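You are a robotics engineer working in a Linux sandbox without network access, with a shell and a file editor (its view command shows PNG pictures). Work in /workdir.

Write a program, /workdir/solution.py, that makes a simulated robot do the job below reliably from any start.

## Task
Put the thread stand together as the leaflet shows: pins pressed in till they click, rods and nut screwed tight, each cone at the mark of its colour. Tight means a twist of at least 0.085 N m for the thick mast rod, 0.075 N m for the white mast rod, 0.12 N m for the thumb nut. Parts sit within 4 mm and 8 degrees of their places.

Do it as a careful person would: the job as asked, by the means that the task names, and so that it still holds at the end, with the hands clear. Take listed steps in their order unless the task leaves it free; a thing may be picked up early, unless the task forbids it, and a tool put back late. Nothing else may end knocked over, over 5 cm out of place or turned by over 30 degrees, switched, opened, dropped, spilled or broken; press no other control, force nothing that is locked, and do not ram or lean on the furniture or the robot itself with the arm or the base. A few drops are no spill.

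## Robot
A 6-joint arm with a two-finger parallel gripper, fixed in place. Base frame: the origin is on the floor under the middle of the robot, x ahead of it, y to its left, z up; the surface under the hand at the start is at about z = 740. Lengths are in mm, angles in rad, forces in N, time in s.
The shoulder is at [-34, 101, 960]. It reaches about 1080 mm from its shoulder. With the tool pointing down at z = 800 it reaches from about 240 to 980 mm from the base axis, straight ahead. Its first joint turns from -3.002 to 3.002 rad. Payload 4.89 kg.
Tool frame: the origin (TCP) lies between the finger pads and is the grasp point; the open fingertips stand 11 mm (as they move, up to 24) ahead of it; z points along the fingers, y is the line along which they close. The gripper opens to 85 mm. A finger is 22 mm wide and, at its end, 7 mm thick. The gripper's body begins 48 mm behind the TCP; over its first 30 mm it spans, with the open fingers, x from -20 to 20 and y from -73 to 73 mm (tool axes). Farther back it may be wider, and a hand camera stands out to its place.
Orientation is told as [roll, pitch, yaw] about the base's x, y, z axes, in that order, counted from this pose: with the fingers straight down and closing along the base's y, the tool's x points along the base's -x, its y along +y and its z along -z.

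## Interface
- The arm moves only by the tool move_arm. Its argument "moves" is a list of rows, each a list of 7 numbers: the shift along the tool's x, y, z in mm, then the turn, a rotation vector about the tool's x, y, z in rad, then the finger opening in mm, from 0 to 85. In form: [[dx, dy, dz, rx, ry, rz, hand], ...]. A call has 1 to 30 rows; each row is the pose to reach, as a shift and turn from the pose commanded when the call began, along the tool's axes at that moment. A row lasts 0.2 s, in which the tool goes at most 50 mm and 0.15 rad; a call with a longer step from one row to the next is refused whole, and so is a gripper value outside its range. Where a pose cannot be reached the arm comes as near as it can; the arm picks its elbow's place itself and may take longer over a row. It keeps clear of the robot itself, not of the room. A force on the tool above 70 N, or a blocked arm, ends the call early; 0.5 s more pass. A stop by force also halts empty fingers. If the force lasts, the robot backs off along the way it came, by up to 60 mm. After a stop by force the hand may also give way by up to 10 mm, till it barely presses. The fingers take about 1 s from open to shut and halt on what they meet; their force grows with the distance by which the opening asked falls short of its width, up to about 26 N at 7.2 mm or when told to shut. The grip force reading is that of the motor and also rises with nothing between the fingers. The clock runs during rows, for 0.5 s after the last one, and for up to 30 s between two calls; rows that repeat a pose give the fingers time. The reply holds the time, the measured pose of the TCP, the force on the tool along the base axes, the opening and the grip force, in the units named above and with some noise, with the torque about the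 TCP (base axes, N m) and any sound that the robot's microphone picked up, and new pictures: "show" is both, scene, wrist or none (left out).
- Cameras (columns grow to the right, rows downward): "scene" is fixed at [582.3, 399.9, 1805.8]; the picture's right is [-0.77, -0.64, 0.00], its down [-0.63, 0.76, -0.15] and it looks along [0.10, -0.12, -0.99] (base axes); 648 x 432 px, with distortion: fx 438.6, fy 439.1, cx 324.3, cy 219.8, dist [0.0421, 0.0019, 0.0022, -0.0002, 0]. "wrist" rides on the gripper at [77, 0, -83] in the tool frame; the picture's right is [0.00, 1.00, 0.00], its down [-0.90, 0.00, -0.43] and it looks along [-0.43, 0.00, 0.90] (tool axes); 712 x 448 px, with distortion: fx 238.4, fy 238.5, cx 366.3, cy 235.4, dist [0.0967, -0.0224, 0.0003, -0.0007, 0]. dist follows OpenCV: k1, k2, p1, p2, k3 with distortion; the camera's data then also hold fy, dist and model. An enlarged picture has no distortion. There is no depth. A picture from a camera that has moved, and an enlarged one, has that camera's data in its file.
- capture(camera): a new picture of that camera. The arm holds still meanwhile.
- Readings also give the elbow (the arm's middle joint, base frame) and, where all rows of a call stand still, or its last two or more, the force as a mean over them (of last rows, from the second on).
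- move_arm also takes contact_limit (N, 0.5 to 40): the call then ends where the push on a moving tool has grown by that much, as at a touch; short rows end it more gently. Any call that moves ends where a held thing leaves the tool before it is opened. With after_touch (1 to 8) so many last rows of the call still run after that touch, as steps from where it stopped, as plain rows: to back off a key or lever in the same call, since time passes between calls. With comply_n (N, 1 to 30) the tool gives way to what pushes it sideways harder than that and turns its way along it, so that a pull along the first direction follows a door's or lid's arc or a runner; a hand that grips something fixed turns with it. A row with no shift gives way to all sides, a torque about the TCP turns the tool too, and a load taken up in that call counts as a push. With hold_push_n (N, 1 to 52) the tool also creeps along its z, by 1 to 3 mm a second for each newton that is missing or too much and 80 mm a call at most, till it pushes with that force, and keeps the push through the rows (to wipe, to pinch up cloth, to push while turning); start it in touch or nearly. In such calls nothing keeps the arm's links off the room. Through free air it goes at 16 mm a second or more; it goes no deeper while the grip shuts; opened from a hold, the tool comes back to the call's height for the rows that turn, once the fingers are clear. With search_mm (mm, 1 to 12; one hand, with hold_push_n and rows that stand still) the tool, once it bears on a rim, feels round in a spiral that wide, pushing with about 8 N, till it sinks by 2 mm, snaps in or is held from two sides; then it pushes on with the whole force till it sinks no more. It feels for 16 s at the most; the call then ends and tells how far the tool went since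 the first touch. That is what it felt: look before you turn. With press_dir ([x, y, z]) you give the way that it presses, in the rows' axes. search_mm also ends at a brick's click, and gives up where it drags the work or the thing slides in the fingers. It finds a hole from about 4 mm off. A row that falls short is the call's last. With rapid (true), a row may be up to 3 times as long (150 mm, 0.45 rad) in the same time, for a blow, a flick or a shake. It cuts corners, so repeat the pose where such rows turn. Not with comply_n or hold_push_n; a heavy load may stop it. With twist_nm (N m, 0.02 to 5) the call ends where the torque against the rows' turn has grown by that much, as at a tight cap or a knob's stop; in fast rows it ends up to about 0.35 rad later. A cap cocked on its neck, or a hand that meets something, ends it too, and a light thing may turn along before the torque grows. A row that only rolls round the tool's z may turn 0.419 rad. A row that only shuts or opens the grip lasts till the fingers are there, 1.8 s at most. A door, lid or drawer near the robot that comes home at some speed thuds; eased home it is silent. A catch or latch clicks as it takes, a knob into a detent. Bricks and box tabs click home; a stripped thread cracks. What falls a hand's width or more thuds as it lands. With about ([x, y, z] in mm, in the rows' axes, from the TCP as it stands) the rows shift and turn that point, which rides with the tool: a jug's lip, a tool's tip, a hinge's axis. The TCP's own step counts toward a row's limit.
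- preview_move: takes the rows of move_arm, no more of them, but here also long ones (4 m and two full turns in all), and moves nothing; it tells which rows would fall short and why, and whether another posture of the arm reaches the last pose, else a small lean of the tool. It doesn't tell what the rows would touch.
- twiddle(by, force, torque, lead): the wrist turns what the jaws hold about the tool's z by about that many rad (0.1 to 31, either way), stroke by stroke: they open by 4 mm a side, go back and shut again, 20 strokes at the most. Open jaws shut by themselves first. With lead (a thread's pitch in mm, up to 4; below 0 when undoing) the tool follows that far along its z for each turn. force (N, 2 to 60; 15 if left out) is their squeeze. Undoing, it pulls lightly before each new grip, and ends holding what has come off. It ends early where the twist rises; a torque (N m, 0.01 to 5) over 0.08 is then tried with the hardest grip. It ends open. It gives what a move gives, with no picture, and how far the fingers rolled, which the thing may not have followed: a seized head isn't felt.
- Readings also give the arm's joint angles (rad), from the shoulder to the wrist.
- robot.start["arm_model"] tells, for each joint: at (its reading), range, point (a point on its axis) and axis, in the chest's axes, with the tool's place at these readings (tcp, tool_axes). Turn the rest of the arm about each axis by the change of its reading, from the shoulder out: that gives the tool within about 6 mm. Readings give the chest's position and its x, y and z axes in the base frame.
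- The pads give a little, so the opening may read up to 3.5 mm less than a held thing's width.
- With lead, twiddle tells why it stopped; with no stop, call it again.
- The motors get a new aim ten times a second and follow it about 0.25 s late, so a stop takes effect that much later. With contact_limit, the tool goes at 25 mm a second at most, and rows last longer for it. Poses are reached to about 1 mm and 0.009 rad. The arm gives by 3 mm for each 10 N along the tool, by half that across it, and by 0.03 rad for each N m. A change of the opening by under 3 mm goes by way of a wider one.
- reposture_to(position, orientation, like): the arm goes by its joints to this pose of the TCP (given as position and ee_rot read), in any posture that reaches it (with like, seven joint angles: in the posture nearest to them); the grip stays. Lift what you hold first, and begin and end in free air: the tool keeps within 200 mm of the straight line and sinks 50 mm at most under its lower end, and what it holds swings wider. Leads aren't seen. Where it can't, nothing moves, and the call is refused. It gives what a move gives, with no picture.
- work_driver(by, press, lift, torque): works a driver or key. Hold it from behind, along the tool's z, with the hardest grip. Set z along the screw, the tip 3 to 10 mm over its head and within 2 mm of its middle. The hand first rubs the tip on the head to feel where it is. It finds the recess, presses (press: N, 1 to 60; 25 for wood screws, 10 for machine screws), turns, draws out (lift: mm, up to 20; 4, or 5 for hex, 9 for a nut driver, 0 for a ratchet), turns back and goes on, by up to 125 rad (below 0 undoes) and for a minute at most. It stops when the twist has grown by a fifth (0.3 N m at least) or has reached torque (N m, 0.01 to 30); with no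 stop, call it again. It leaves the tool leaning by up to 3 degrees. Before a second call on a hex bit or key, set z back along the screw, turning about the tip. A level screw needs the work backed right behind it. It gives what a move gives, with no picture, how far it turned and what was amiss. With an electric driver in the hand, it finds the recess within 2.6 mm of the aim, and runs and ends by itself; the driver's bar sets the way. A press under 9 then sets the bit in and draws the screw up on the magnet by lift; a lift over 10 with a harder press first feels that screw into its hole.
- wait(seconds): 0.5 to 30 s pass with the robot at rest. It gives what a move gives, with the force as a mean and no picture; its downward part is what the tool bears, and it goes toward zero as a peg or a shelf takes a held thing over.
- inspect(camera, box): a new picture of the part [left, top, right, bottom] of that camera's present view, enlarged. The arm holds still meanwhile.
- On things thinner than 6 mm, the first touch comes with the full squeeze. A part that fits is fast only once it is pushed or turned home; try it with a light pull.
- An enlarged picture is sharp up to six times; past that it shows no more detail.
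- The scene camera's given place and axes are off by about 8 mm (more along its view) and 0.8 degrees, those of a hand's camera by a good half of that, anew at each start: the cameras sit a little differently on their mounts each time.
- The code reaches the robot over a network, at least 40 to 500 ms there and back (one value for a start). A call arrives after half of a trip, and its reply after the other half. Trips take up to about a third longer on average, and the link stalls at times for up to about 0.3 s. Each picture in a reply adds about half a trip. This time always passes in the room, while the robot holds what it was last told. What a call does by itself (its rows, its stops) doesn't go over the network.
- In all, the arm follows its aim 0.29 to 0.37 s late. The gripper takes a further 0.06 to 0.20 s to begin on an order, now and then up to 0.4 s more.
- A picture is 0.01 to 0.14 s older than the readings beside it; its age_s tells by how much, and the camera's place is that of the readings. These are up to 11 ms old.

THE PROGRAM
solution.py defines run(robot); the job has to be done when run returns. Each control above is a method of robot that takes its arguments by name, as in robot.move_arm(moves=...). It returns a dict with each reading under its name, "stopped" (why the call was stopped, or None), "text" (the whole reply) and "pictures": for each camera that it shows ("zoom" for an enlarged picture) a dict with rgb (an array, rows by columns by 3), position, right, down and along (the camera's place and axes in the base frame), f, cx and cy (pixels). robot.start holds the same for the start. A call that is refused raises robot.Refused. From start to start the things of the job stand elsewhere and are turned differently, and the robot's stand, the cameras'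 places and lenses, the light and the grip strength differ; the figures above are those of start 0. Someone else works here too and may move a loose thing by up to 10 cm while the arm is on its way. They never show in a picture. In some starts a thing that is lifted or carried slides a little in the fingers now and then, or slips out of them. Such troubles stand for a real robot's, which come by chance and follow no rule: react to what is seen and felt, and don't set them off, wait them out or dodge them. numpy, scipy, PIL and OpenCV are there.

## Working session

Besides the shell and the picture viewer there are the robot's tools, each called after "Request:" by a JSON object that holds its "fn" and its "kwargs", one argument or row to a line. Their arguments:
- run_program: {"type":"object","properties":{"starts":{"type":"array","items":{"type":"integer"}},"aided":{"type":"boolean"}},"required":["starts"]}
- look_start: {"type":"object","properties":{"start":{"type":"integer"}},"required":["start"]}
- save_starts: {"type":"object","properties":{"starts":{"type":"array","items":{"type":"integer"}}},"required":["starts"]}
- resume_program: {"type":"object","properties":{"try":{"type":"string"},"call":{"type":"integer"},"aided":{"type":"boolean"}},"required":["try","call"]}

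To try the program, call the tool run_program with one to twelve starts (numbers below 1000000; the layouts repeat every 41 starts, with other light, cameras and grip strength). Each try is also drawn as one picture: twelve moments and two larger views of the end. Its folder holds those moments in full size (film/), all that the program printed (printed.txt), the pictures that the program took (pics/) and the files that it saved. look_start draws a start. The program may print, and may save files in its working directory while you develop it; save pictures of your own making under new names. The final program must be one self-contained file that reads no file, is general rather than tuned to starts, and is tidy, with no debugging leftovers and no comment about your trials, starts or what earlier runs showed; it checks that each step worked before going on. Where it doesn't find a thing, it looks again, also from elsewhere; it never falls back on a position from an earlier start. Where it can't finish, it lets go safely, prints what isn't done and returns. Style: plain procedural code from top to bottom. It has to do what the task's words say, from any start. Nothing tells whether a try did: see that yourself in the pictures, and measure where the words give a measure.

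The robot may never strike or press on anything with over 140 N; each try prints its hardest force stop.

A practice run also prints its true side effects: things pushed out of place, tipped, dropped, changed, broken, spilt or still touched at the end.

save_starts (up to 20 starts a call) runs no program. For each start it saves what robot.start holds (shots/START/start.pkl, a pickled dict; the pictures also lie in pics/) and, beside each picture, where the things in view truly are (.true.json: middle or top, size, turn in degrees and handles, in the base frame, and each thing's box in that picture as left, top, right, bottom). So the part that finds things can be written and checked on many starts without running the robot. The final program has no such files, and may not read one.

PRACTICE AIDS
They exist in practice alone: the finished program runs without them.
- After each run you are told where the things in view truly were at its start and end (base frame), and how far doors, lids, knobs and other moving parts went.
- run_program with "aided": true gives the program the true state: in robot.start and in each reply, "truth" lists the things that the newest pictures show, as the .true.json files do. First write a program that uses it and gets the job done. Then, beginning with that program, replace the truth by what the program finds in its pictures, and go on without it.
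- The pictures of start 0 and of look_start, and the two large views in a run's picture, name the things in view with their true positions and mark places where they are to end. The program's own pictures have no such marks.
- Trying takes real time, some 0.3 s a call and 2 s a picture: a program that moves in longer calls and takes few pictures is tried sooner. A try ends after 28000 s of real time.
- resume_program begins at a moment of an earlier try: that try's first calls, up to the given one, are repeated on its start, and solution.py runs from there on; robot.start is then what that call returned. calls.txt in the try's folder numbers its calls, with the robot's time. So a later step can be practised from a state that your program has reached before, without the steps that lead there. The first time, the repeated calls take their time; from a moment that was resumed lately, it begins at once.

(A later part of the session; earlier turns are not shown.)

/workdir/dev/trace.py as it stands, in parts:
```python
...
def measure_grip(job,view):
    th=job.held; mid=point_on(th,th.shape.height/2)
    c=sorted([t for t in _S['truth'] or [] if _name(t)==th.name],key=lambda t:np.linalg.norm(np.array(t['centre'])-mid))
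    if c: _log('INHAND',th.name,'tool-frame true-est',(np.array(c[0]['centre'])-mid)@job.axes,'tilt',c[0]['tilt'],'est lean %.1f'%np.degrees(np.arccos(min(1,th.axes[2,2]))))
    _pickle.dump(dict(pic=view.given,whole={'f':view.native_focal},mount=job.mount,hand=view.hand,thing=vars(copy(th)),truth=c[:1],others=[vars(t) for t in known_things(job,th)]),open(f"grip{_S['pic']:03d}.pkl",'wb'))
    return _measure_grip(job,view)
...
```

```bash
cd /workdir; for s in 1 2 3 4; do echo "=== $s"; grep -B4 "! .*met something" runs/018_start$s/trace.txt | grep -v "^--" | grep -v "! do_step\|! seat_part\|choose_" | sed "s/{'contact_limit': \([0-9.]*\)}/L\1/; s/stopped in row \([0-9]*\): the force on the tool changed.*/TOUCH r\1/; s/  */ /g" | cut -c1-150 | head -22; done; grep -h "INHAND" runs/018_start*/trace.txt | sed 's/  */ /g; s/INHAND//; s/tool-frame true-est//' | awk '{printf "%s | ", $0; if(NR%2==0) print ""}' | head -50; grep -h DROP runs/018*/trace.txt
```

```text
=== 1
[152] . move 3 t=373.1 p=[645.1, 258.4, 812.7] F=[-1.84, -1.83, 10.57] Tz=0.01 w=7.3 
[153] . move 3 t=374.4 p=[645.6, 258.5, 812.2] F=[-1.93, -1.66, 11.64] Tz=0.03 w=7.3 
[153] < press_held_pin False 9s
[154] . move 11 L5 t=375.8 p=[645.6, 258.3, 814.4] F=[0.0, 0.2, 5.0] Tz=-0.02 w=7.3 TOUCH r4
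[171] . move 3 t=402.9 p=[644.9, 258.6, 813.1] F=[0.77, -2.85, 9.36] Tz=0.02 w=7.3 
[172] . move 3 t=404.3 p=[644.9, 258.6, 812.6] F=[0.29, -2.96, 10.87] Tz=-0.02 w=7.3 
[172] < press_held_pin False 9s
[173] . move 11 L5 t=405.6 p=[644.7, 258.6, 814.4] F=[-1.7, -2.0, 3.2] Tz=0.01 w=7.3 TOUCH r3
[173] > travel [644.4 259. 859.9]/0.26/0.00
[174] . move 20 L5 t=406.8 p=[644.8, 258.0, 815.6] F=[1.0, -1.1, 2.3] Tz=0.04 w=7.3 TOUCH r3
[174] ! travel the hand met something on its way
[226] . move 3 t=488.4 p=[728.3, 290.6, 812.9] F=[-1.19, -3.0, 9.73] Tz=0.01 w=8.3 
[227] . move 3 t=489.7 p=[728.6, 290.5, 812.3] F=[-1.31, -3.29, 11.5] Tz=0.04 w=8.3 
[227] < press_held_pin False 12s
[228] . move 11 L5 t=491.0 p=[728.3, 290.5, 814.6] F=[-1.4, -1.4, 4.0] Tz=-0.01 w=8.3 TOUCH r3
[279] . move 20 L3 t=587.0 p=[657.5, 349.4, 816.5] F=[1.2, -0.3, 0.3] Tz=0.0 w=30.0 
[280] . move 20 L3 t=588.7 p=[657.5, 349.3, 809.6] F=[0.9, -0.6, -1.4] Tz=-0.02 w=30.0 TOUCH r5
[280] < lower_into_place 37.251 6s
[281] . move 17 L5 t=589.9 p=[657.1, 349.6, 812.9] F=[0.0, -0.1, 0.6] Tz=-0.05 w=30.0 TOUCH r3
[287] . move 20 L3 t=602.4 p=[657.4, 349.5, 816.1] F=[0.9, -1.5, 0.6] Tz=0.0 w=30.0 
[288] . move 20 L3 t=604.6 p=[657.5, 348.7, 805.4] F=[1.2, -0.9, -2.1] Tz=0.01 w=30.0 TOUCH r7
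[288] < lower_into_place 41.380 6s
=== 2
[156] . move 3 t=424.4 p=[311.8, 587.2, 812.3] F=[1.4, -1.36, 11.58] Tz=-0.02 w=7.9 
[157] . move 3 t=426.0 p=[311.8, 587.2, 812.2] F=[1.37, -1.63, 11.3] Tz=0.01 w=7.9 
[157] < press_held_pin False 10s
[158] . move 11 L5 t=427.5 p=[311.7, 586.9, 813.9] F=[2.0, 0.3, 2.0] Tz=0.02 w=7.9 TOUCH r4
[209] . move 3 t=519.0 p=[364.6, 659.2, 811.8] F=[0.28, -2.14, 11.63] Tz=0.01 w=7.5 
[210] . move 3 t=520.5 p=[364.7, 658.9, 811.7] F=[0.33, -0.88, 11.46] Tz=0.02 w=7.5 
[210] < press_held_pin False 13s
[211] . move 11 L5 t=522.1 p=[364.7, 659.0, 814.1] F=[-0.1, -0.2, 4.6] Tz=-0.01 w=7.5 TOUCH r4
[384] > lower_into_place white rod [0 0]
[385] . move 8 L4 t=922.8 p=[316.2, 639.3, 920.7] F=[0.3, 5.3, -1.7] Tz=-0.02 w=15.6 TOUCH r8
[385] < lower_into_place -7.701 2s
[386] . move 8 L5 t=924.1 p=[316.2, 639.5, 920.7] F=[0.1, 1.0, -0.2] Tz=-0.02 w=15.6 TOUCH r3
[393] . move 8 L4 t=934.8 p=[313.2, 637.3, 922.4] F=[-0.7, -1.1, 0.4] Tz=-0.01 w=15.6 
[394] . move 11 L3 t=936.2 p=[313.8, 637.6, 921.0] F=[0.2, 1.5, -0.3] Tz=0.04 w=15.6 TOUCH r3
[394] < lower_into_place -8.004 3s
[395] . move 8 L5 t=937.5 p=[313.8, 637.4, 921.3] F=[0.3, 0.0, -0.2] Tz=0.0 w=15.6 TOUCH r3
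[398] > lower_into_place white rod [0 0]
[399] . move 8 L4 t=942.6 p=[314.2, 637.8, 920.9] F=[0.4, 0.6, 1.6] Tz=-0.02 w=15.6 TOUCH r8
[399] < lower_into_place -7.903 2s
[400] . move 8 L5 t=943.9 p=[314.2, 637.9, 921.4] F=[-0.6, 0.0, -0.9] Tz=0.02 w=15.6 TOUCH r3
=== 3
[159] . move 3 t=428.6 p=[676.6, 315.7, 812.7] F=[0.05, 2.09, 9.95] Tz=0.01 w=7.5 
[160] . move 3 t=430.1 p=[677.0, 315.4, 812.3] F=[-0.18, 2.08, 11.46] Tz=0.02 w=7.5 
[160] < press_held_pin False 10s
[161] . move 11 L5 t=431.7 p=[676.2, 315.5, 814.4] F=[-0.5, 0.7, 4.2] Tz=0.01 w=7.5 TOUCH r3
=== 4
[170] . move 3 t=413.4 p=[643.2, 327.5, 808.6] F=[-2.43, -0.44, 9.87] Tz=-0.01 w=7.9 
[171] . move 3 t=414.8 p=[643.3, 327.7, 807.9] F=[-2.8, -0.35, 8.91] Tz=0.01 w=7.9 
[171] < press_held_pin False 8s
[172] . move 11 L5 t=416.0 p=[643.3, 327.7, 807.7] F=[-0.6, 0.1, -1.5] Tz=0.03 w=7.9 TOUCH r4
[172] > travel [642.9 327.4 854.4]/0.35/0.03
[173] . move 20 L5 t=417.1 p=[643.3, 327.7, 807.5] F=[-0.1, 0.0, -2.2] Tz=0.02 w=7.9 TOUCH r2
[173] ! travel the hand met something on its way
[173] > travel [642.9 327.4 854.4]/0.35/0.03
[174] . move 20 L5 t=418.1 p=[643.3, 327.5, 807.3] F=[-0.7, -0.7, -2.1] Tz=-0.02 w=7.9 TOUCH r2
[174] ! travel the hand met something on its way
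[174] > travel [642.9 327.4 854.4]/0.35/0.03
[175] . move 21 L5 t=419.2 p=[642.8, 327.9, 807.1] F=[-0.7, -0.1, -3.0] Tz=-0.01 w=7.9 TOUCH r2
[175] ! travel the hand met something on its way
[175] > travel [642.9 327.4 854.4]/0.35/0.03
[176] . move 21 L5 t=420.3 p=[642.9, 327.9, 806.9] F=[-0.3, -0.2, -2.0] Tz=0.01 w=7.9 TOUCH r3
[176] ! travel the hand met something on its way
[176] > travel [642.9 327.4 854.4]/0.35/0.03
[177] . move 21 L5 t=421.4 p=[643.1, 327.9, 806.6] F=[0.2, -0.3, -1.5] Tz=-0.02 w=7.9 TOUCH r2
[177] ! travel the hand met something on its way
[177] > travel [ 429.1 220.6 1039.7]/0.22/0.00
[178] . move 21 L5 t=422.4 p=[643.2, 327.9, 806.4] F=[-0.9, 0.1, -3.2] Tz=-0.01 w=7.9 TOUCH r2
[178] ! travel the hand met something on its way
[35]  thick rod  [-1.3 -0. -0.1] tilt 0 est lean 0.2 | [102]  pin  [-0.8 -0.4 0.1] tilt 0 est lean 0.3 | 
[139]  pin  [-0.1 -0.2 -0.3] tilt 0 est lean 0.3 | [158]  pin  [-0.5 0.2 0.5] tilt 2 est lean 0.2 | 
[178]  pin  [0.1 0. 0.2] tilt 1 est lean 0.3 | [213]  pin  [-0.2 -0.2 0.3] tilt 0 est lean 0.3 | 
[232]  pin  [ 0.1 0.5 -0.3] tilt 0 est lean 0.2 | [268]  holder  [0.6 0.4 0.6] tilt 0 est lean 0.2 | 
[272]  holder  [ 2. -0.4 -2.3] tilt 1 est lean 0.2 | [277]  holder  [ 2.3 0.2 -2.9] tilt 1 est lean 0.1 | 
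[285]  holder  [ 2.2 0.1 -2.9] tilt 2 est lean 0.1 | [293]  holder  [ 2. 0. -2.4] tilt 1 est lean 0.2 | 
[298]  holder  [ 1.5 0.6 -2.7] tilt 1 est lean 0.1 | [306]  holder  [ 1.3 -0. -3.2] tilt 2 est lean 0.1 | 
[311]  holder  [ 2.1 -0.1 -3. ] tilt 1 est lean 0.2 | [316]  holder  [ 2.1 -0.3 -4.1] tilt 2 est lean 0.0 | 
[321]  holder  [ 1.3 -0.1 -2.5] tilt 1 est lean 0.1 | [325]  holder  [ 1.7 -0.1 -1.6] tilt 0 est lean 0.2 | 
[329]  holder  [ 1.8 0.2 -2.4] tilt 1 est lean 0.3 | [334]  holder  [ 1.3 0.3 -3.1] tilt 1 est lean 0.1 | 
[338]  holder  [ 2.2 -0.3 -3.5] tilt 1 est lean 0.2 | [344]  holder  [ 2.2 0.1 -2.8] tilt 1 est lean 0.2 | 
[349]  holder  [ 2. -0.4 -2.8] tilt 1 est lean 0.1 | [32]  thick rod  [-0.1 0.5 0.6] tilt 0 est lean 0.1 | 
[36]  thick rod  [-0.2 -0.3 0. ] tilt 0 est lean 0.1 | [108]  pin  [ 0.5 0.7 -0.1] tilt 0 est lean 0.2 | 
[143]  pin  [0.9 0.3 0.3] tilt 0 est lean 0.4 | [162]  pin  [0.6 0.1 0.4] tilt 1 est lean 0.2 | 
[196]  pin  [ 0.5 -0.1 0.7] tilt 0 est lean 0.2 | [215]  pin  [ 0.9 -0.2 0.5] tilt 0 est lean 0.0 | 
[250]  holder  [ 1. -0.1 -0.1] tilt 0 est lean 0.1 | [270]  holder  [1.4 0.1 0.2] tilt 0 est lean 0.2 | 
[275]  holder  [ 2.3 -0.2 -0.3] tilt 0 est lean 0.1 | [280]  holder  [ 1.9 0.2 -1.3] tilt 1 est lean 0.3 | 
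[285]  holder  [ 2.5 0.1 -0.7] tilt 1 est lean 0.1 | [290]  holder  [ 2.2 -0. -1.9] tilt 1 est lean 0.2 | 
[311]  holder  [ 1.1 -0.5 0.6] tilt 0 est lean 0.3 | [329]  red cone  [ 0.9 -0. 0. ] tilt 0 est lean 0.3 | 
[347]  green cone  [ 0.5 0.2 -0.6] tilt 0 est lean 0.2 | [367]  blue cone  [ 0.8 -0. -0.3] tilt 0 est lean 0.3 | 
[384]  white rod  [ 2.5 -0.3 12.3] tilt 3 est lean 0.3 | [389]  white rod  [ 2.4 0.7 12.8] tilt 0 est lean 0.6 | 
[392]  white rod  [ 2.2 -0.2 12.5] tilt 0 est lean 0.6 | [398]  white rod  [ 2.6 -0.5 12.5] tilt 0 est lean 0.6 | 
[403]  white rod  [ 2.7 0.5 12.8] tilt 0 est lean 0.5 | [487]  ring  [-1.7 0.1 0.8] tilt 0 est lean 0.1 | 
[491]  ring  [-1.8 -0.2 0.2] tilt 0 est lean 0.1 | [495]  ring  [-2.5 0. 0.8] tilt 0 est lean 0.1 | 
[499]  ring  [-1.3 -0.2 0.6] tilt 0 est lean 0.1 | [503]  ring  [-2.3 -0.2 0.3] tilt 0 est lean 0.0 | 
[507]  ring  [-1.8 0.1 0.4] tilt 0 est lean 0.0 | [511]  ring  [-2.4 -0.2 0.8] tilt 0 est lean 0.0 | 
[515]  ring  [-2. -0.2 0.6] tilt 0 est lean 0.0 | [521]  ring  [-2.2 -0.3 0.6] tilt 0 est lean 0.0 | 
[525]  ring  [-1.8 -0.5 0.2] tilt 0 est lean 0.1 | [529]  ring  [-1.8 0. 0.4] tilt 0 est lean 0.1 | 
[533]  ring  [-2. -0.3 0.6] tilt 0 est lean 0.0 | [537]  ring  [-2.3 -0.6 0.1] tilt 0 est lean 0.0 | 
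[541]  ring  [-1.3 -0.2 0.4] tilt 0 est lean 0.0 | [545]  ring  [-2.4 -0.4 0.2] tilt 0 est lean 0.0 | 
[549]  ring  [-1.4 -0.4 1.1] tilt 0 est lean 0.1 | [555]  ring  [-2.3 0.3 1.5] tilt 4 est lean 0.1 | 
[559]  ring  [-2.5 0.5 1.4] tilt 4 est lean 0.1 | [563]  ring  [-2.4 0.6 1.5] tilt 4 est lean 0.1 | 
[567]  ring  [-2.7 0.3 1.4] tilt 4 est lean 0.1 | [571]  ring  [-2.6 -0.3 1.5] tilt 4 est lean 0.1 | 
[575]  ring  [-3.1 -0.2 1.5] tilt 4 est lean 0.1 | [579]  ring  [-2.6 0.4 2. ] tilt 4 est lean 0.1 | 
[583]  ring  [-2.3 0.6 2.1] tilt 4 est lean 0.1 | [31]  thick rod  [-0.3 0.3 -0.5] tilt 0 est lean 0.1 | 
[110]  pin  [-1. 0.2 -0.4] tilt 0 est lean 0.2 | [146]  pin  [-0.9 -0. 0.1] tilt 0 est lean 0.2 | 
[165]  pin  [-0.9 0.1 -0.1] tilt 0 est lean 0.1 | [198]  pin  [-0.5 0.4 -0. ] tilt 0 est lean 0.2 | 
[233]  holder  [-0.3 0. -0.1] tilt 0 est lean 0.2 | [253]  holder  [-0.8 -0.3 -0.5] tilt 0 est lean 0.1 | 
[258]  holder  [-1. 0.1 -0. ] tilt 0 est lean 0.1 | [281]  holder  [-0.3 0.2 -0.1] tilt 1 est lean 0.4 | 
[286]  holder  [ 0.9 0. -1.6] tilt 1 est lean 0.1 | [291]  holder  [ 0.7 -0.1 -1.6] tilt 1 est lean 0.2 | 
[296]  holder  [ 1.3 -0.5 -1.6] tilt 0 est lean 0.2 | [301]  holder  [ 0.8 -0.7 -2.2] tilt 0 est lean 0.2 | 
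[306]  holder  [ 1.1 -0.4 -1.4] tilt 1 est lean 0.3 | [310]  holder  [ 0.7 0.4 -1.8] tilt 1 est lean 0.2 | 
[314]  holder  [ 0.4 -0.5 -1.9] tilt 1 est lean 0.2 | [320]  holder  [ 1.3 0.4 -1.1] tilt 1 est lean 0.1 | 
[338]  red cone  [-0.2 -0.1 -0. ] tilt 0 est lean 0.1 | [356]  green cone  [-1.4 -0.2 2.3] tilt 1 est lean 0.1 | 
[34]  thick rod  [-0.6 -0.3 -0.3] tilt 0 est lean 0.2 | [43]  thick rod  [-0.5 -0. -0.2] tilt 0 est lean 0.3 | 
[122]  pin  [-0.8 0.4 -0.4] tilt 0 est lean 0.1 | [157]  pin  [-0.8 0.2 -0.3] tilt 0 est lean 0.1 | 
[374]     DROP the blue cone slipped out of the fingers tcp [755.  347.  937.1] base [713.4 353.6 739.9] {('blue thread cone', 779.0, 405.0, 778.0, 94)}
```

```bash
cd /workdir && ls -la . src dev && wc -l src/*.py && cat build.sh tr.sh && cat src/10_head.py src/20_arm.py src/25_shape.py src/30_camera.py
```

```text
.:
total 132
drwxr-xr-x 10 agent agent  4096 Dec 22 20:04 .
drwxr-xr-x 22 root  root   4096 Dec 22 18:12 ..
drwxr-xr-x  2 agent agent  4096 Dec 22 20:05 __pycache__
-rwxr-xr-x  1 agent agent   115 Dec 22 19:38 build.sh
drwxr-xr-x  2 agent agent  4096 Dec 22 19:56 dev
-rw-r--r--  1 agent agent   624 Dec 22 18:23 mont.py
-rw-r--r--  1 agent agent   549 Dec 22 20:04 pic.py
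drwxr-xr-x  2 agent agent  4096 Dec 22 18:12 pics
drwxr-xr-x 33 agent agent  4096 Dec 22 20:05 runs
drwxr-xr-x 22 agent agent  4096 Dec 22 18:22 shots
-rw-r--r--  1 agent agent 76688 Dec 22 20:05 solution.py
drwxr-xr-x  2 agent agent  4096 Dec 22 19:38 src
drwxr-xr-x  3 agent agent  4096 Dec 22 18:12 start0
drwxr-xr-x  2 agent agent  4096 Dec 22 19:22 tmp
-rwxr-xr-x  1 agent agent   407 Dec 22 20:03 tr.sh

dev:
total 120
drwxr-xr-x  2 agent agent 4096 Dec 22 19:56 .
drwxr-xr-x 10 agent agent 4096 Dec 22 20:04 ..
-rw-r--r--  1 agent agent 2176 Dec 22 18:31 cal0.py
-rw-r--r--  1 agent agent 1705 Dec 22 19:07 collect1.py
-rw-r--r--  1 agent agent 3430 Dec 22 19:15 collect2.py
-rw-r--r--  1 agent agent 1726 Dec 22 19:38 dv.py
-rw-r--r--  1 agent agent 1211 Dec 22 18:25 e1.py
-rw-r--r--  1 agent agent 1366 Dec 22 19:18 e10.py
-rw-r--r--  1 agent agent  860 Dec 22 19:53 e11.py
-rw-r--r--  1 agent agent  975 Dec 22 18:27 e2.py
-rw-r--r--  1 agent agent 2296 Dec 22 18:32 e3.py
-rw-r--r--  1 agent agent 1349 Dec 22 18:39 e4.py
-rw-r--r--  1 agent agent  996 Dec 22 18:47 e5.py
-rw-r--r--  1 agent agent 2337 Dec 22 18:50 e6.py
-rw-r--r--  1 agent agent  961 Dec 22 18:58 e7.py
-rw-r--r--  1 agent agent  949 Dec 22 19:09 e8.py
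-rw-r--r--  1 agent agent 1183 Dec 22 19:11 e9.py
-rw-r--r--  1 agent agent 3791 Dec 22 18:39 lib0.py
-rw-r--r--  1 agent agent 1515 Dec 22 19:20 mkdata.py
-rw-r--r--  1 agent agent 1054 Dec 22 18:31 room.py
-rw-r--r--  1 agent agent  726 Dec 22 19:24 t_cal.py
-rw-r--r--  1 agent agent 1800 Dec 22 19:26 t_col.py
-rw-r--r--  1 agent agent  826 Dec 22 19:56 t_hand.py
-rw-r--r--  1 agent agent  334 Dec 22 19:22 t_ov.py
-rw-r--r--  1 agent agent 2343 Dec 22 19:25 t_parts.py
-rw-r--r--  1 agent agent 1412 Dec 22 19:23 t_prof.py
-rw-r--r--  1 agent agent  179 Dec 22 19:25 t_ring.py
-rw-r--r--  1 agent agent 1443 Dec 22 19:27 t_sur.py
-rw-r--r--  1 agent agent 4814 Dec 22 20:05 trace.py

src:
total 104
drwxr-xr-x  2 agent agent  4096 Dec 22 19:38 .
drwxr-xr-x 10 agent agent  4096 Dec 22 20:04 ..
-rw-r--r--  1 agent agent   480 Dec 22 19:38 10_head.py
-rw-r--r--  1 agent agent  7158 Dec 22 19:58 20_arm.py
-rw-r--r--  1 agent agent  1738 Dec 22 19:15 25_shape.py
-rw-r--r--  1 agent agent  7364 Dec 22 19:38 30_camera.py
-rw-r--r--  1 agent agent 12469 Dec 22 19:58 35_things.py
-rw-r--r--  1 agent agent  1852 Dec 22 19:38 40_calibrate.py
-rw-r--r--  1 agent agent 11771 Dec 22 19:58 45_find.py
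-rw-r--r--  1 agent agent  5982 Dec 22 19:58 50_clear.py
-rw-r--r--  1 agent agent  6139 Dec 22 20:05 55_look.py
-rw-r--r--  1 agent agent  5236 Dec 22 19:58 60_pick.py
-rw-r--r--  1 agent agent  9226 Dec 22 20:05 70_fit.py
-rw-r--r--  1 agent agent  2459 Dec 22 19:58 90_main.py
   14 src/10_head.py
  169 src/20_arm.py
   31 src/25_shape.py
  143 src/30_camera.py
  217 src/35_things.py
   33 src/40_calibrate.py
  217 src/45_find.py
  120 src/50_clear.py
  140 src/55_look.py
  110 src/60_pick.py
  206 src/70_fit.py
   52 src/90_main.py
 1452 total
#!/bin/sh
cd /workdir && cat src/*.py "$@" > solution.py && python3 -m py_compile solution.py && wc -l solution.py
#!/bin/bash
# tr.sh RUN FROM TO
d=$(ls -d /workdir/runs/$1_* | sed -n "${4:-1}p"); [ -d "/workdir/runs/$1" ] && d=/workdir/runs/$1
awk -v a=${2:-0} -v b=${3:-9999} '{n=substr($1,2)+0} n>=a && n<=b' $d/trace.txt | grep -v "\. wait\|> choose_\|> travel\|> mean_tw" | sed "s/{'contact_limit': \([0-9.]*\)}/L\1/; s/stopped in row \([0-9]*\): the force on the tool changed.*/TOUCH r\1/; s/  */ /g" | cut -c1-190
"""Assemble the thread stand: thick rod, pins, holders, cones, white rod, guide ring, thumb nut.

Lengths are in mm and angles in rad. A hand pose is [x, y, z, yaw, tilt]: the fingers always
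close along a level line, and a positive tilt points them away from the hand camera.
"""
from copy import copy
from types import SimpleNamespace

import cv2
import numpy as np
from scipy import ndimage
from scipy.optimize import least_squares
from scipy.spatial.transform import Rotation

# ---------------------------------------------------------------- arm

SHOULDER = np.array([60.0, 0.0, 960.0])
UPPER_ARM, FOREARM, WRIST_SIDE, WRIST_LINK, WRIST_TO_TCP = 425.0, 392.0, 134.0, 100.0, 242.0
ROBOT_POLE = np.array([-80.0, -167.0, 960.0])
TOOL_DOWN = np.diag([-1.0, 1.0, -1.0])
UP = np.array([0.0, 0.0, 1.0])


class Trouble(Exception):
    """A step did not work out; the message says what was seen or felt."""


def wrap(angle, period=2 * np.pi):
    return (angle + period / 2) % period - period / 2


def heading(angle):
    return np.array([np.cos(angle), np.sin(angle), 0.0])


def bearing(vector):
    return np.arctan2(vector[1], vector[0])


def tool_axes(pose):
    c, s, ct, st = np.cos(pose[3]), np.sin(pose[3]), np.cos(pose[4]), np.sin(pose[4])
    return np.array([[-c * ct, -s, c * st], [-s * ct, c, s * st], [-st, 0.0, -ct]])


def arm_links(pose):
    """Elbow, wrist joints and last joint angle for a pose, or None if it is out of reach."""
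    axes = tool_axes(pose)
    wrist = pose[:3] - WRIST_TO_TCP * axes[:, 2]
    radius = np.hypot(*(wrist - SHOULDER)[:2])
    if radius < WRIST_SIDE + 60:
        return None
    swing = bearing(wrist - SHOULDER) - np.arcsin(WRIST_SIDE / radius)
    ahead, side = heading(swing), heading(swing + np.pi / 2)
    link = np.cross(side, axes[:, 2])
    if np.linalg.norm(link) < 0.35:
        return None
    link /= np.linalg.norm(link)
    corner = wrist + WRIST_LINK * link
    out, rise = (corner - SHOULDER) @ ahead, corner[2] - SHOULDER[2]
    span = np.hypot(out, rise)
    if not 150 < span < UPPER_ARM + FOREARM - 1.5:
        return None
    lift = np.arctan2(rise, out) + np.arccos(
        (span ** 2 + UPPER_ARM ** 2 - FOREARM ** 2) / (2 * span * UPPER_ARM))
    roll = np.arctan2(np.cross(link, axes[:, 0]) @ axes[:, 2], link @ axes[:, 0])
    roll = swing - pose[3] + wrap(roll - swing + pose[3])
    if abs(roll) > 2.98 or not -2.3 < swing < 2.0:
        return None
    elbow_out = UPPER_ARM * np.cos(lift)
    pole_out, pole_side = (ROBOT_POLE - SHOULDER) @ ahead, (ROBOT_POLE - SHOULDER) @ side
    if (np.hypot(max(elbow_out - pole_out, pole_out - out, 0), pole_side) < 88
            or np.hypot(elbow_out - pole_out, max(33 - pole_side, pole_side - WRIST_SIDE, 0)) < 120):
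        return None
    elbow = SHOULDER + elbow_out * ahead + UPPER_ARM * np.sin(lift) * UP
    return SimpleNamespace(elbow=elbow, forearm_end=corner - WRIST_SIDE * side, corner=corner,
                           wrist=wrist, roll=roll, stretch=span)


def natural_yaw(point):
    """The yaw with the last joint in the middle of its range: the camera is on the robot's side."""
    offset = np.asarray(point)[:2] - SHOULDER[:2]
    return bearing(offset) - np.arcsin(min(1.0, WRIST_SIDE / np.hypot(*offset)))


def hand_pose(point, yaw, tilt=0.0):
    middle = natural_yaw(point)
    return np.array([*point, middle + wrap(yaw - middle), tilt])


def note_reply(job, reply):
    job.reply = reply
    job.tcp = np.array(reply["position"], float)
    job.axes = Rotation.from_euler("xyz", reply["ee_rot"]).as_matrix() @ TOOL_DOWN
    job.width = reply["gripper_width"]
    job.sounds += " ".join(line for line in reply["text"].split("\n") if line.startswith("heard"))
    if job.held:
        job.held.foot, job.held.axes = job.tcp + job.axes @ job.grip_foot, job.axes @ job.grip_axes


def note_grip(job):
    """Note where the held thing sits in the hand; the fingers centre it."""
    job.grip_foot, job.grip_axes = (job.held.foot - job.tcp) @ job.axes, job.axes.T @ job.held.axes
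    job.grip_foot[1] = 0.0
    axis = job.grip_axes[:, 2]
    job.grip_axes = Rotation.from_rotvec(np.cross(axis, axis * [1, 0, 1])).as_matrix() @ job.grip_axes


def adopt_measured_pose(job):
    """Take the measured pose as the commanded one, after a call that chose its own end."""
    job.aim, job.aim_axes, job.trust = job.tcp.copy(), job.axes.copy(), 1
    swing, roll = job.reply["joint angles"][0], job.reply["joint angles"][6]
    yaw = bearing(job.axes[:, 1]) - np.pi / 2
    tilt = np.arctan2(job.axes[:, 2] @ heading(yaw), -job.axes[2, 2])
    job.pose = np.array([*job.tcp, swing - roll + wrap(yaw - swing + roll), tilt])


def send_rows(job, poses, **options):
    """One call through these poses. Returns why it ended early, or None."""
    rows = [[*(job.aim_axes.T @ (pose[:3] - job.aim)),
             *Rotation.from_matrix(job.aim_axes.T @ tool_axes(pose)).as_rotvec(), job.opening]
            for pose in poses]
    first = job.pose
    note_reply(job, job.robot.move_arm(moves=np.round(rows, 4).tolist(), **options))
    stop = job.reply["stopped"]
    if not stop and "out of reach" in job.reply["text"]:
        stop = "out of reach"
    if job.held and job.width < job.grip_width / 2:
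        adopt_measured_pose(job)
        lost, job.held = job.held, None
        lost.place = "unseen"
        raise Trouble(f"the {lost.name} slipped out of the fingers")
    if stop and "row's line" in stop and np.allclose(first[3:], poses[-1][3:], atol=0.02):
        way = poses[-1][:3] - first[:3]
        share = (job.tcp - first[:3]) @ way / max(way @ way, 1e-9)
        job.pose, job.trust = np.array([*(first[:3] + share * way), *poses[-1][3:]]), 3
    elif stop:
        adopt_measured_pose(job)
        return stop
    else:
        job.pose = np.array(poses[-1], float)
    job.aim, job.aim_axes = job.pose[:3].copy(), tool_axes(job.pose)
    if not stop and np.linalg.norm(job.reply["wrist_force"]) < 2.5:
        job.trust = min(job.trust + 1, 12)
        slip = Rotation.from_matrix(job.axes @ job.aim_axes.T).as_rotvec()
        job.aim += (job.tcp - job.aim) / job.trust
        job.aim_axes = Rotation.from_rotvec(slip / job.trust).as_matrix() @ job.aim_axes
    return stop


def move(job, *waypoints, step=45.0, turn=0.13, settle=1, **options):
    """Go through the waypoints in straight lines, easing in and out of fast moves."""
    corners = np.array([job.pose, *waypoints], float)
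    legs = np.diff(corners, axis=0)
    rows = np.maximum(np.linalg.norm(legs[:, :3], axis=1) / step, np.linalg.norm(legs[:, 3:], axis=1) / turn)
    marks = np.concatenate([[0.0], np.cumsum(rows + 1e-6)])
    count = max(1, int(np.ceil(marks[-1] - 0.01)))
    poses = []
    for part in np.array_split(np.arange(count), -(-count // 24)):
        shares = np.ones(len(part))
        if step > 10 and len(part) > 1:
            shares = np.concatenate([[0.35, 0.65], shares[2:], [0.65, 0.35]])
        at = (part[0] + np.cumsum(shares)) * marks[-1] / count
        poses = list(np.stack([np.interp(at, marks, column) for column in corners.T], axis=1))
        stop = send_rows(job, poses + [poses[-1]] * settle, **options)
        if stop:
            return stop
    return None


def shifted(pose, shift):
    return pose + np.array([*shift, 0.0, 0.0])


def set_fingers(job, opening):
    job.opening = float(np.clip(opening, 0.0, 85.0))
    note_reply(job, job.robot.move_arm(moves=[[0, 0, 0, 0, 0, 0, job.opening]]))


def mean_force(job, seconds=0.6):
    note_reply(job, job.robot.wait(seconds=seconds))
    return np.array(job.reply.get("mean force", job.reply["wrist_force"]), float)


def fingertip_lead(opening):
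    """How far the fingertips stand ahead of the TCP."""
    return np.sqrt(57.5 ** 2 - (opening / 2 - 5.7) ** 2) - 33.2


def hand_balls(opening):
    """Rows of x, y, z and radius, in tool axes, that cover the fingers, the gripper and the camera."""
    half, tip = opening / 2, fingertip_lead(opening)
    finger = [[x, half + y, tip - z, 0] for x in (-11, -4, 4, 11) for y in (0, 7.5) for z in (0, 9, 18, 27)]
    finger += [[x, half + y, tip - z, 7] for x in (-7, 7) for y, z in ((8, 37), (16, 45), (25, 51))]
    finger += [[x, y, z, 8] for x in (-12, 12) for y, z in ((half + 8, tip - 45), (half / 2 + 10, tip / 2 - 61))]
    finger += [[x, y, z, 8] for x in (-6, 6) for y, z in ((half / 2 + 43, tip - 68), (58, tip - 88))]
    middle = [[0, 0, -76, 22], [0, 0, -105, 39], [0, 0, -140, 41], [0, 0, -180, 43], [0, 0, -215, 46],
              [50, 0, -112, 22], [82, 0, -98, 26]]
    return np.array(finger + [[x, -y, z, r] for x, y, z, r in finger] + middle, float)


def arm_balls(pose, balls):
    """The hand's balls and those of the arm's links in the base frame, or None if out of reach."""
    links = arm_links(pose)
    if links is None:
        return None
    side = links.corner - links.forearm_end
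    chain = [(links.wrist, links.corner, 58, 3), (links.corner, links.forearm_end, 58, 3),
             (links.forearm_end, links.elbow, 52, 8), (links.elbow + side, SHOULDER + side, 66, 7),
             (links.elbow, links.elbow + side, 68, 2)]
    rows = [np.column_stack([np.linspace(start, end, count), np.full(count, radius)])
            for start, end, radius, count in chain]
    return np.vstack([np.column_stack([pose[:3] + balls[:, :3] @ tool_axes(pose).T, balls[:, 3]]), *rows])


# ---------------------------------------------------------------- cameras

WOOD_CHROMA = np.array([0.28, -0.37])


def make_view(picture, mount=np.zeros(6), whole=None, hand=None):
    """A picture with its camera's pose, corrected by a shift and a turn in the camera's own axes.
    An enlarged picture is told its whole picture, and one from the hand where the fingers are."""
    axes = np.stack([picture["right"], picture["down"], picture["along"]], axis=1)
    return SimpleNamespace(
        rgb=picture["rgb"], given=picture, centre=picture["position"] + axes @ mount[:3],
        axes=axes @ Rotation.from_rotvec(mount[3:]).as_matrix(),
        focal=np.array([picture["f"], picture.get("fy", picture["f"])]),
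        middle=np.array([picture["cx"], picture["cy"]]) - 0.5, dist=picture.get("dist"),
        native_focal=(whole or picture)["f"], hand=hand, edges={}, tones=None, wood=None)


def project(view, points):
    """Pixel columns and rows of points; points behind or far beside the camera land far outside."""
    local = (np.asarray(points, float) - view.centre) @ view.axes
    depth = np.maximum(local[..., 2], 1e-3)
    x, y = local[..., 0] / depth, local[..., 1] / depth
    if view.dist is not None:
        k1, k2, p1, p2, k3 = view.dist
        r2 = np.minimum(x * x + y * y, 3.2)
        gain = 1 + r2 * (k1 + r2 * (k2 + r2 * k3))
        x, y = (x * gain + 2 * p1 * x * y + p2 * (r2 + 2 * x * x),
                y * gain + 2 * p2 * x * y + p1 * (r2 + 2 * y * y))
    return np.clip(np.stack([x, y], axis=-1) * view.focal + view.middle, -2e4, 2e4)


def unproject(view, pixels, height):
    """Where the rays through these pixels meet the level plane at this height."""
    flat = (np.asarray(pixels, float).reshape(-1, 2) - view.middle) / view.focal
    if view.dist is not None:
        flat = cv2.undistortPoints(flat[:, None], np.eye(3), np.asarray(view.dist, float))[:, 0]
    rays = np.column_stack([flat, np.ones(len(flat))]) @ view.axes.T
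    return view.centre + rays * ((height - view.centre[2]) / np.minimum(rays[:, 2], -1e-3))[:, None]


def sample(image, pixels):
    """Image values at pixel positions of any shape; zero outside the image."""
    flat = np.asarray(pixels, np.float32).reshape(-1, 2)
    padded = np.zeros((-(-len(flat) // 1024) * 1024, 2), np.float32)
    padded[:len(flat)] = flat
    values = cv2.remap(image, padded.reshape(-1, 1024, 2), None, cv2.INTER_LINEAR)
    return values.reshape(-1, *image.shape[2:])[:len(flat)].reshape(pixels.shape[:-1] + image.shape[2:])


def in_picture(view, pixels, border=2):
    rows, columns = view.rgb.shape[:2]
    return np.all((pixels >= border) & (pixels <= np.array([columns, rows]) - 1 - border), axis=-1)


def level_grid(centre, half, cell):
    """Points of a square level grid; rows run along y and columns along x."""
    ticks = np.arange(-round(half / cell), round(half / cell) + 1) * cell
    x, y = np.meshgrid(centre[0] + ticks, centre[1] + ticks)
    return np.stack([x, y, np.full_like(x, centre[2])], axis=-1)


def log_colours(rgb):
    """Per pixel: log of red over green, log of blue over green, log of brightness."""
    linear = rgb.astype(np.float32) + 4.0
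    logs = np.log(linear)
    return np.stack([logs[..., 0] - logs[..., 1], logs[..., 2] - logs[..., 1],
                     np.log(linear.mean(axis=-1))], axis=-1)


def wood_colour(rgb):
    """Log colour of the table top, as the most common colour near that of wood."""
    logs = log_colours(rgb[::3, ::3]).reshape(-1, 3)
    logs = logs[logs[:, 2] > np.percentile(logs[:, 2], 50)]
    chroma = WOOD_CHROMA
    for radius in (0.32, 0.22, 0.15, 0.1, 0.07, 0.07):
        near = np.linalg.norm(logs[:, :2] - chroma, axis=1) < radius
        if near.any():
            chroma = np.median(logs[near, :2], axis=0)
    return np.array([*chroma, np.median(logs[near if near.any() else slice(None), 2])], np.float32)


def box_around(view, points, margin):
    """The picture box, of the picture's own shape and at most six times enlarged, that holds the points."""
    size = np.array(view.rgb.shape[1::-1], float)
    pixels = project(view, points)
    low, high = pixels.min(axis=0) - margin, pixels.max(axis=0) + margin
    extent = size * np.clip(((high - low) / size).max(), 1 / 6, 1.0)
    corner = np.clip((low + high - extent) / 2, 0, size - extent)
    return [int(round(value)) for value in (*corner, *(corner + extent))]


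def hand_view(job, pose=None):
    """The hand camera's view, without a new picture, for the present or a planned pose."""
    tcp, axes = (job.tcp, job.axes) if pose is None else (pose[:3], tool_axes(pose))
    view = make_view(job.hand_picture, job.mount)
    turn = axes @ job.hand_picture_axes.T
    view.centre, view.axes = tcp + turn @ (view.centre - job.hand_picture_tcp), turn @ view.axes
    return view


def take_hand_picture(job, points=None, margin=12):
    """A picture from the hand camera, enlarged about the points if there are any."""
    if points is None:
        picture = job.robot.capture(camera="wrist")["pictures"]["wrist"]
    else:
        box = box_around(hand_view(job), points, margin)
        picture = job.robot.inspect(camera="wrist", box=box)["pictures"]["zoom"]
    view = make_view(picture, job.mount, job.hand_picture, (job.tcp, job.axes, job.width))
    view.wood = job.hand_wood
    return view


def take_scene_mosaic(job, points, zoom=3):
    """One sharp picture of the scene round the points, joined from enlarged tiles."""
    whole = make_view(job.robot.start["pictures"]["scene"], job.scene_mount)
    size = np.array(whole.rgb.shape[1::-1])
    pixels = np.clip(project(whole, points), 0, size)
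    low, high = np.floor(pixels.min(axis=0)).astype(int), np.ceil(pixels.max(axis=0)).astype(int)
    tile = size // zoom + 8
    counts = np.maximum(np.ceil((high - low - 8) / (tile - 8)), 1).astype(int)
    joined = dict(whole.given, f=whole.focal[0] * zoom, cx=(whole.given["cx"] - low[0]) * zoom,
                  cy=(whole.given["cy"] - low[1]) * zoom, dist=None)
    joined["fy"] = joined["f"]
    shape = tuple(int(n) for n in (high - low) * zoom)
    total, weight = np.zeros((shape[1], shape[0], 3), np.float32), np.zeros(shape[::-1], np.float32)
    for left in np.linspace(low[0], max(low[0], high[0] - tile[0]), counts[0]):
        for top in np.linspace(low[1], max(low[1], high[1] - tile[1]), counts[1]):
            corner = np.minimum([left, top], size - tile).astype(int)
            box = [*corner.tolist(), *(corner + tile).tolist()]
            part = job.robot.inspect(camera="scene", box=box)["pictures"]["zoom"]
            scale = joined["f"] / part["f"]
            warp = np.array([[scale, 0, joined["cx"] - 0.5 - scale * (part["cx"] - 0.5)],
                             [0, scale, joined["cy"] - 0.5 - scale * (part["cy"] - 0.5)]])
            feather = np.minimum(ndimage.distance_transform_cdt(np.pad(np.ones(part["rgb"].shape[:2]), 1))[1:-1, 1:-1],
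                                 20).astype(np.float32)
            total += cv2.warpAffine(part["rgb"] * feather[..., None], warp, shape)
            weight += cv2.warpAffine(feather, warp, shape)
    joined["rgb"] = np.round(total / np.maximum(weight, 1e-6)[..., None]).astype(np.uint8)
    view = make_view(joined, job.scene_mount, whole.given)
    view.wood, view.arm_pose = wood_colour(view.rgb), job.pose
    return view
```

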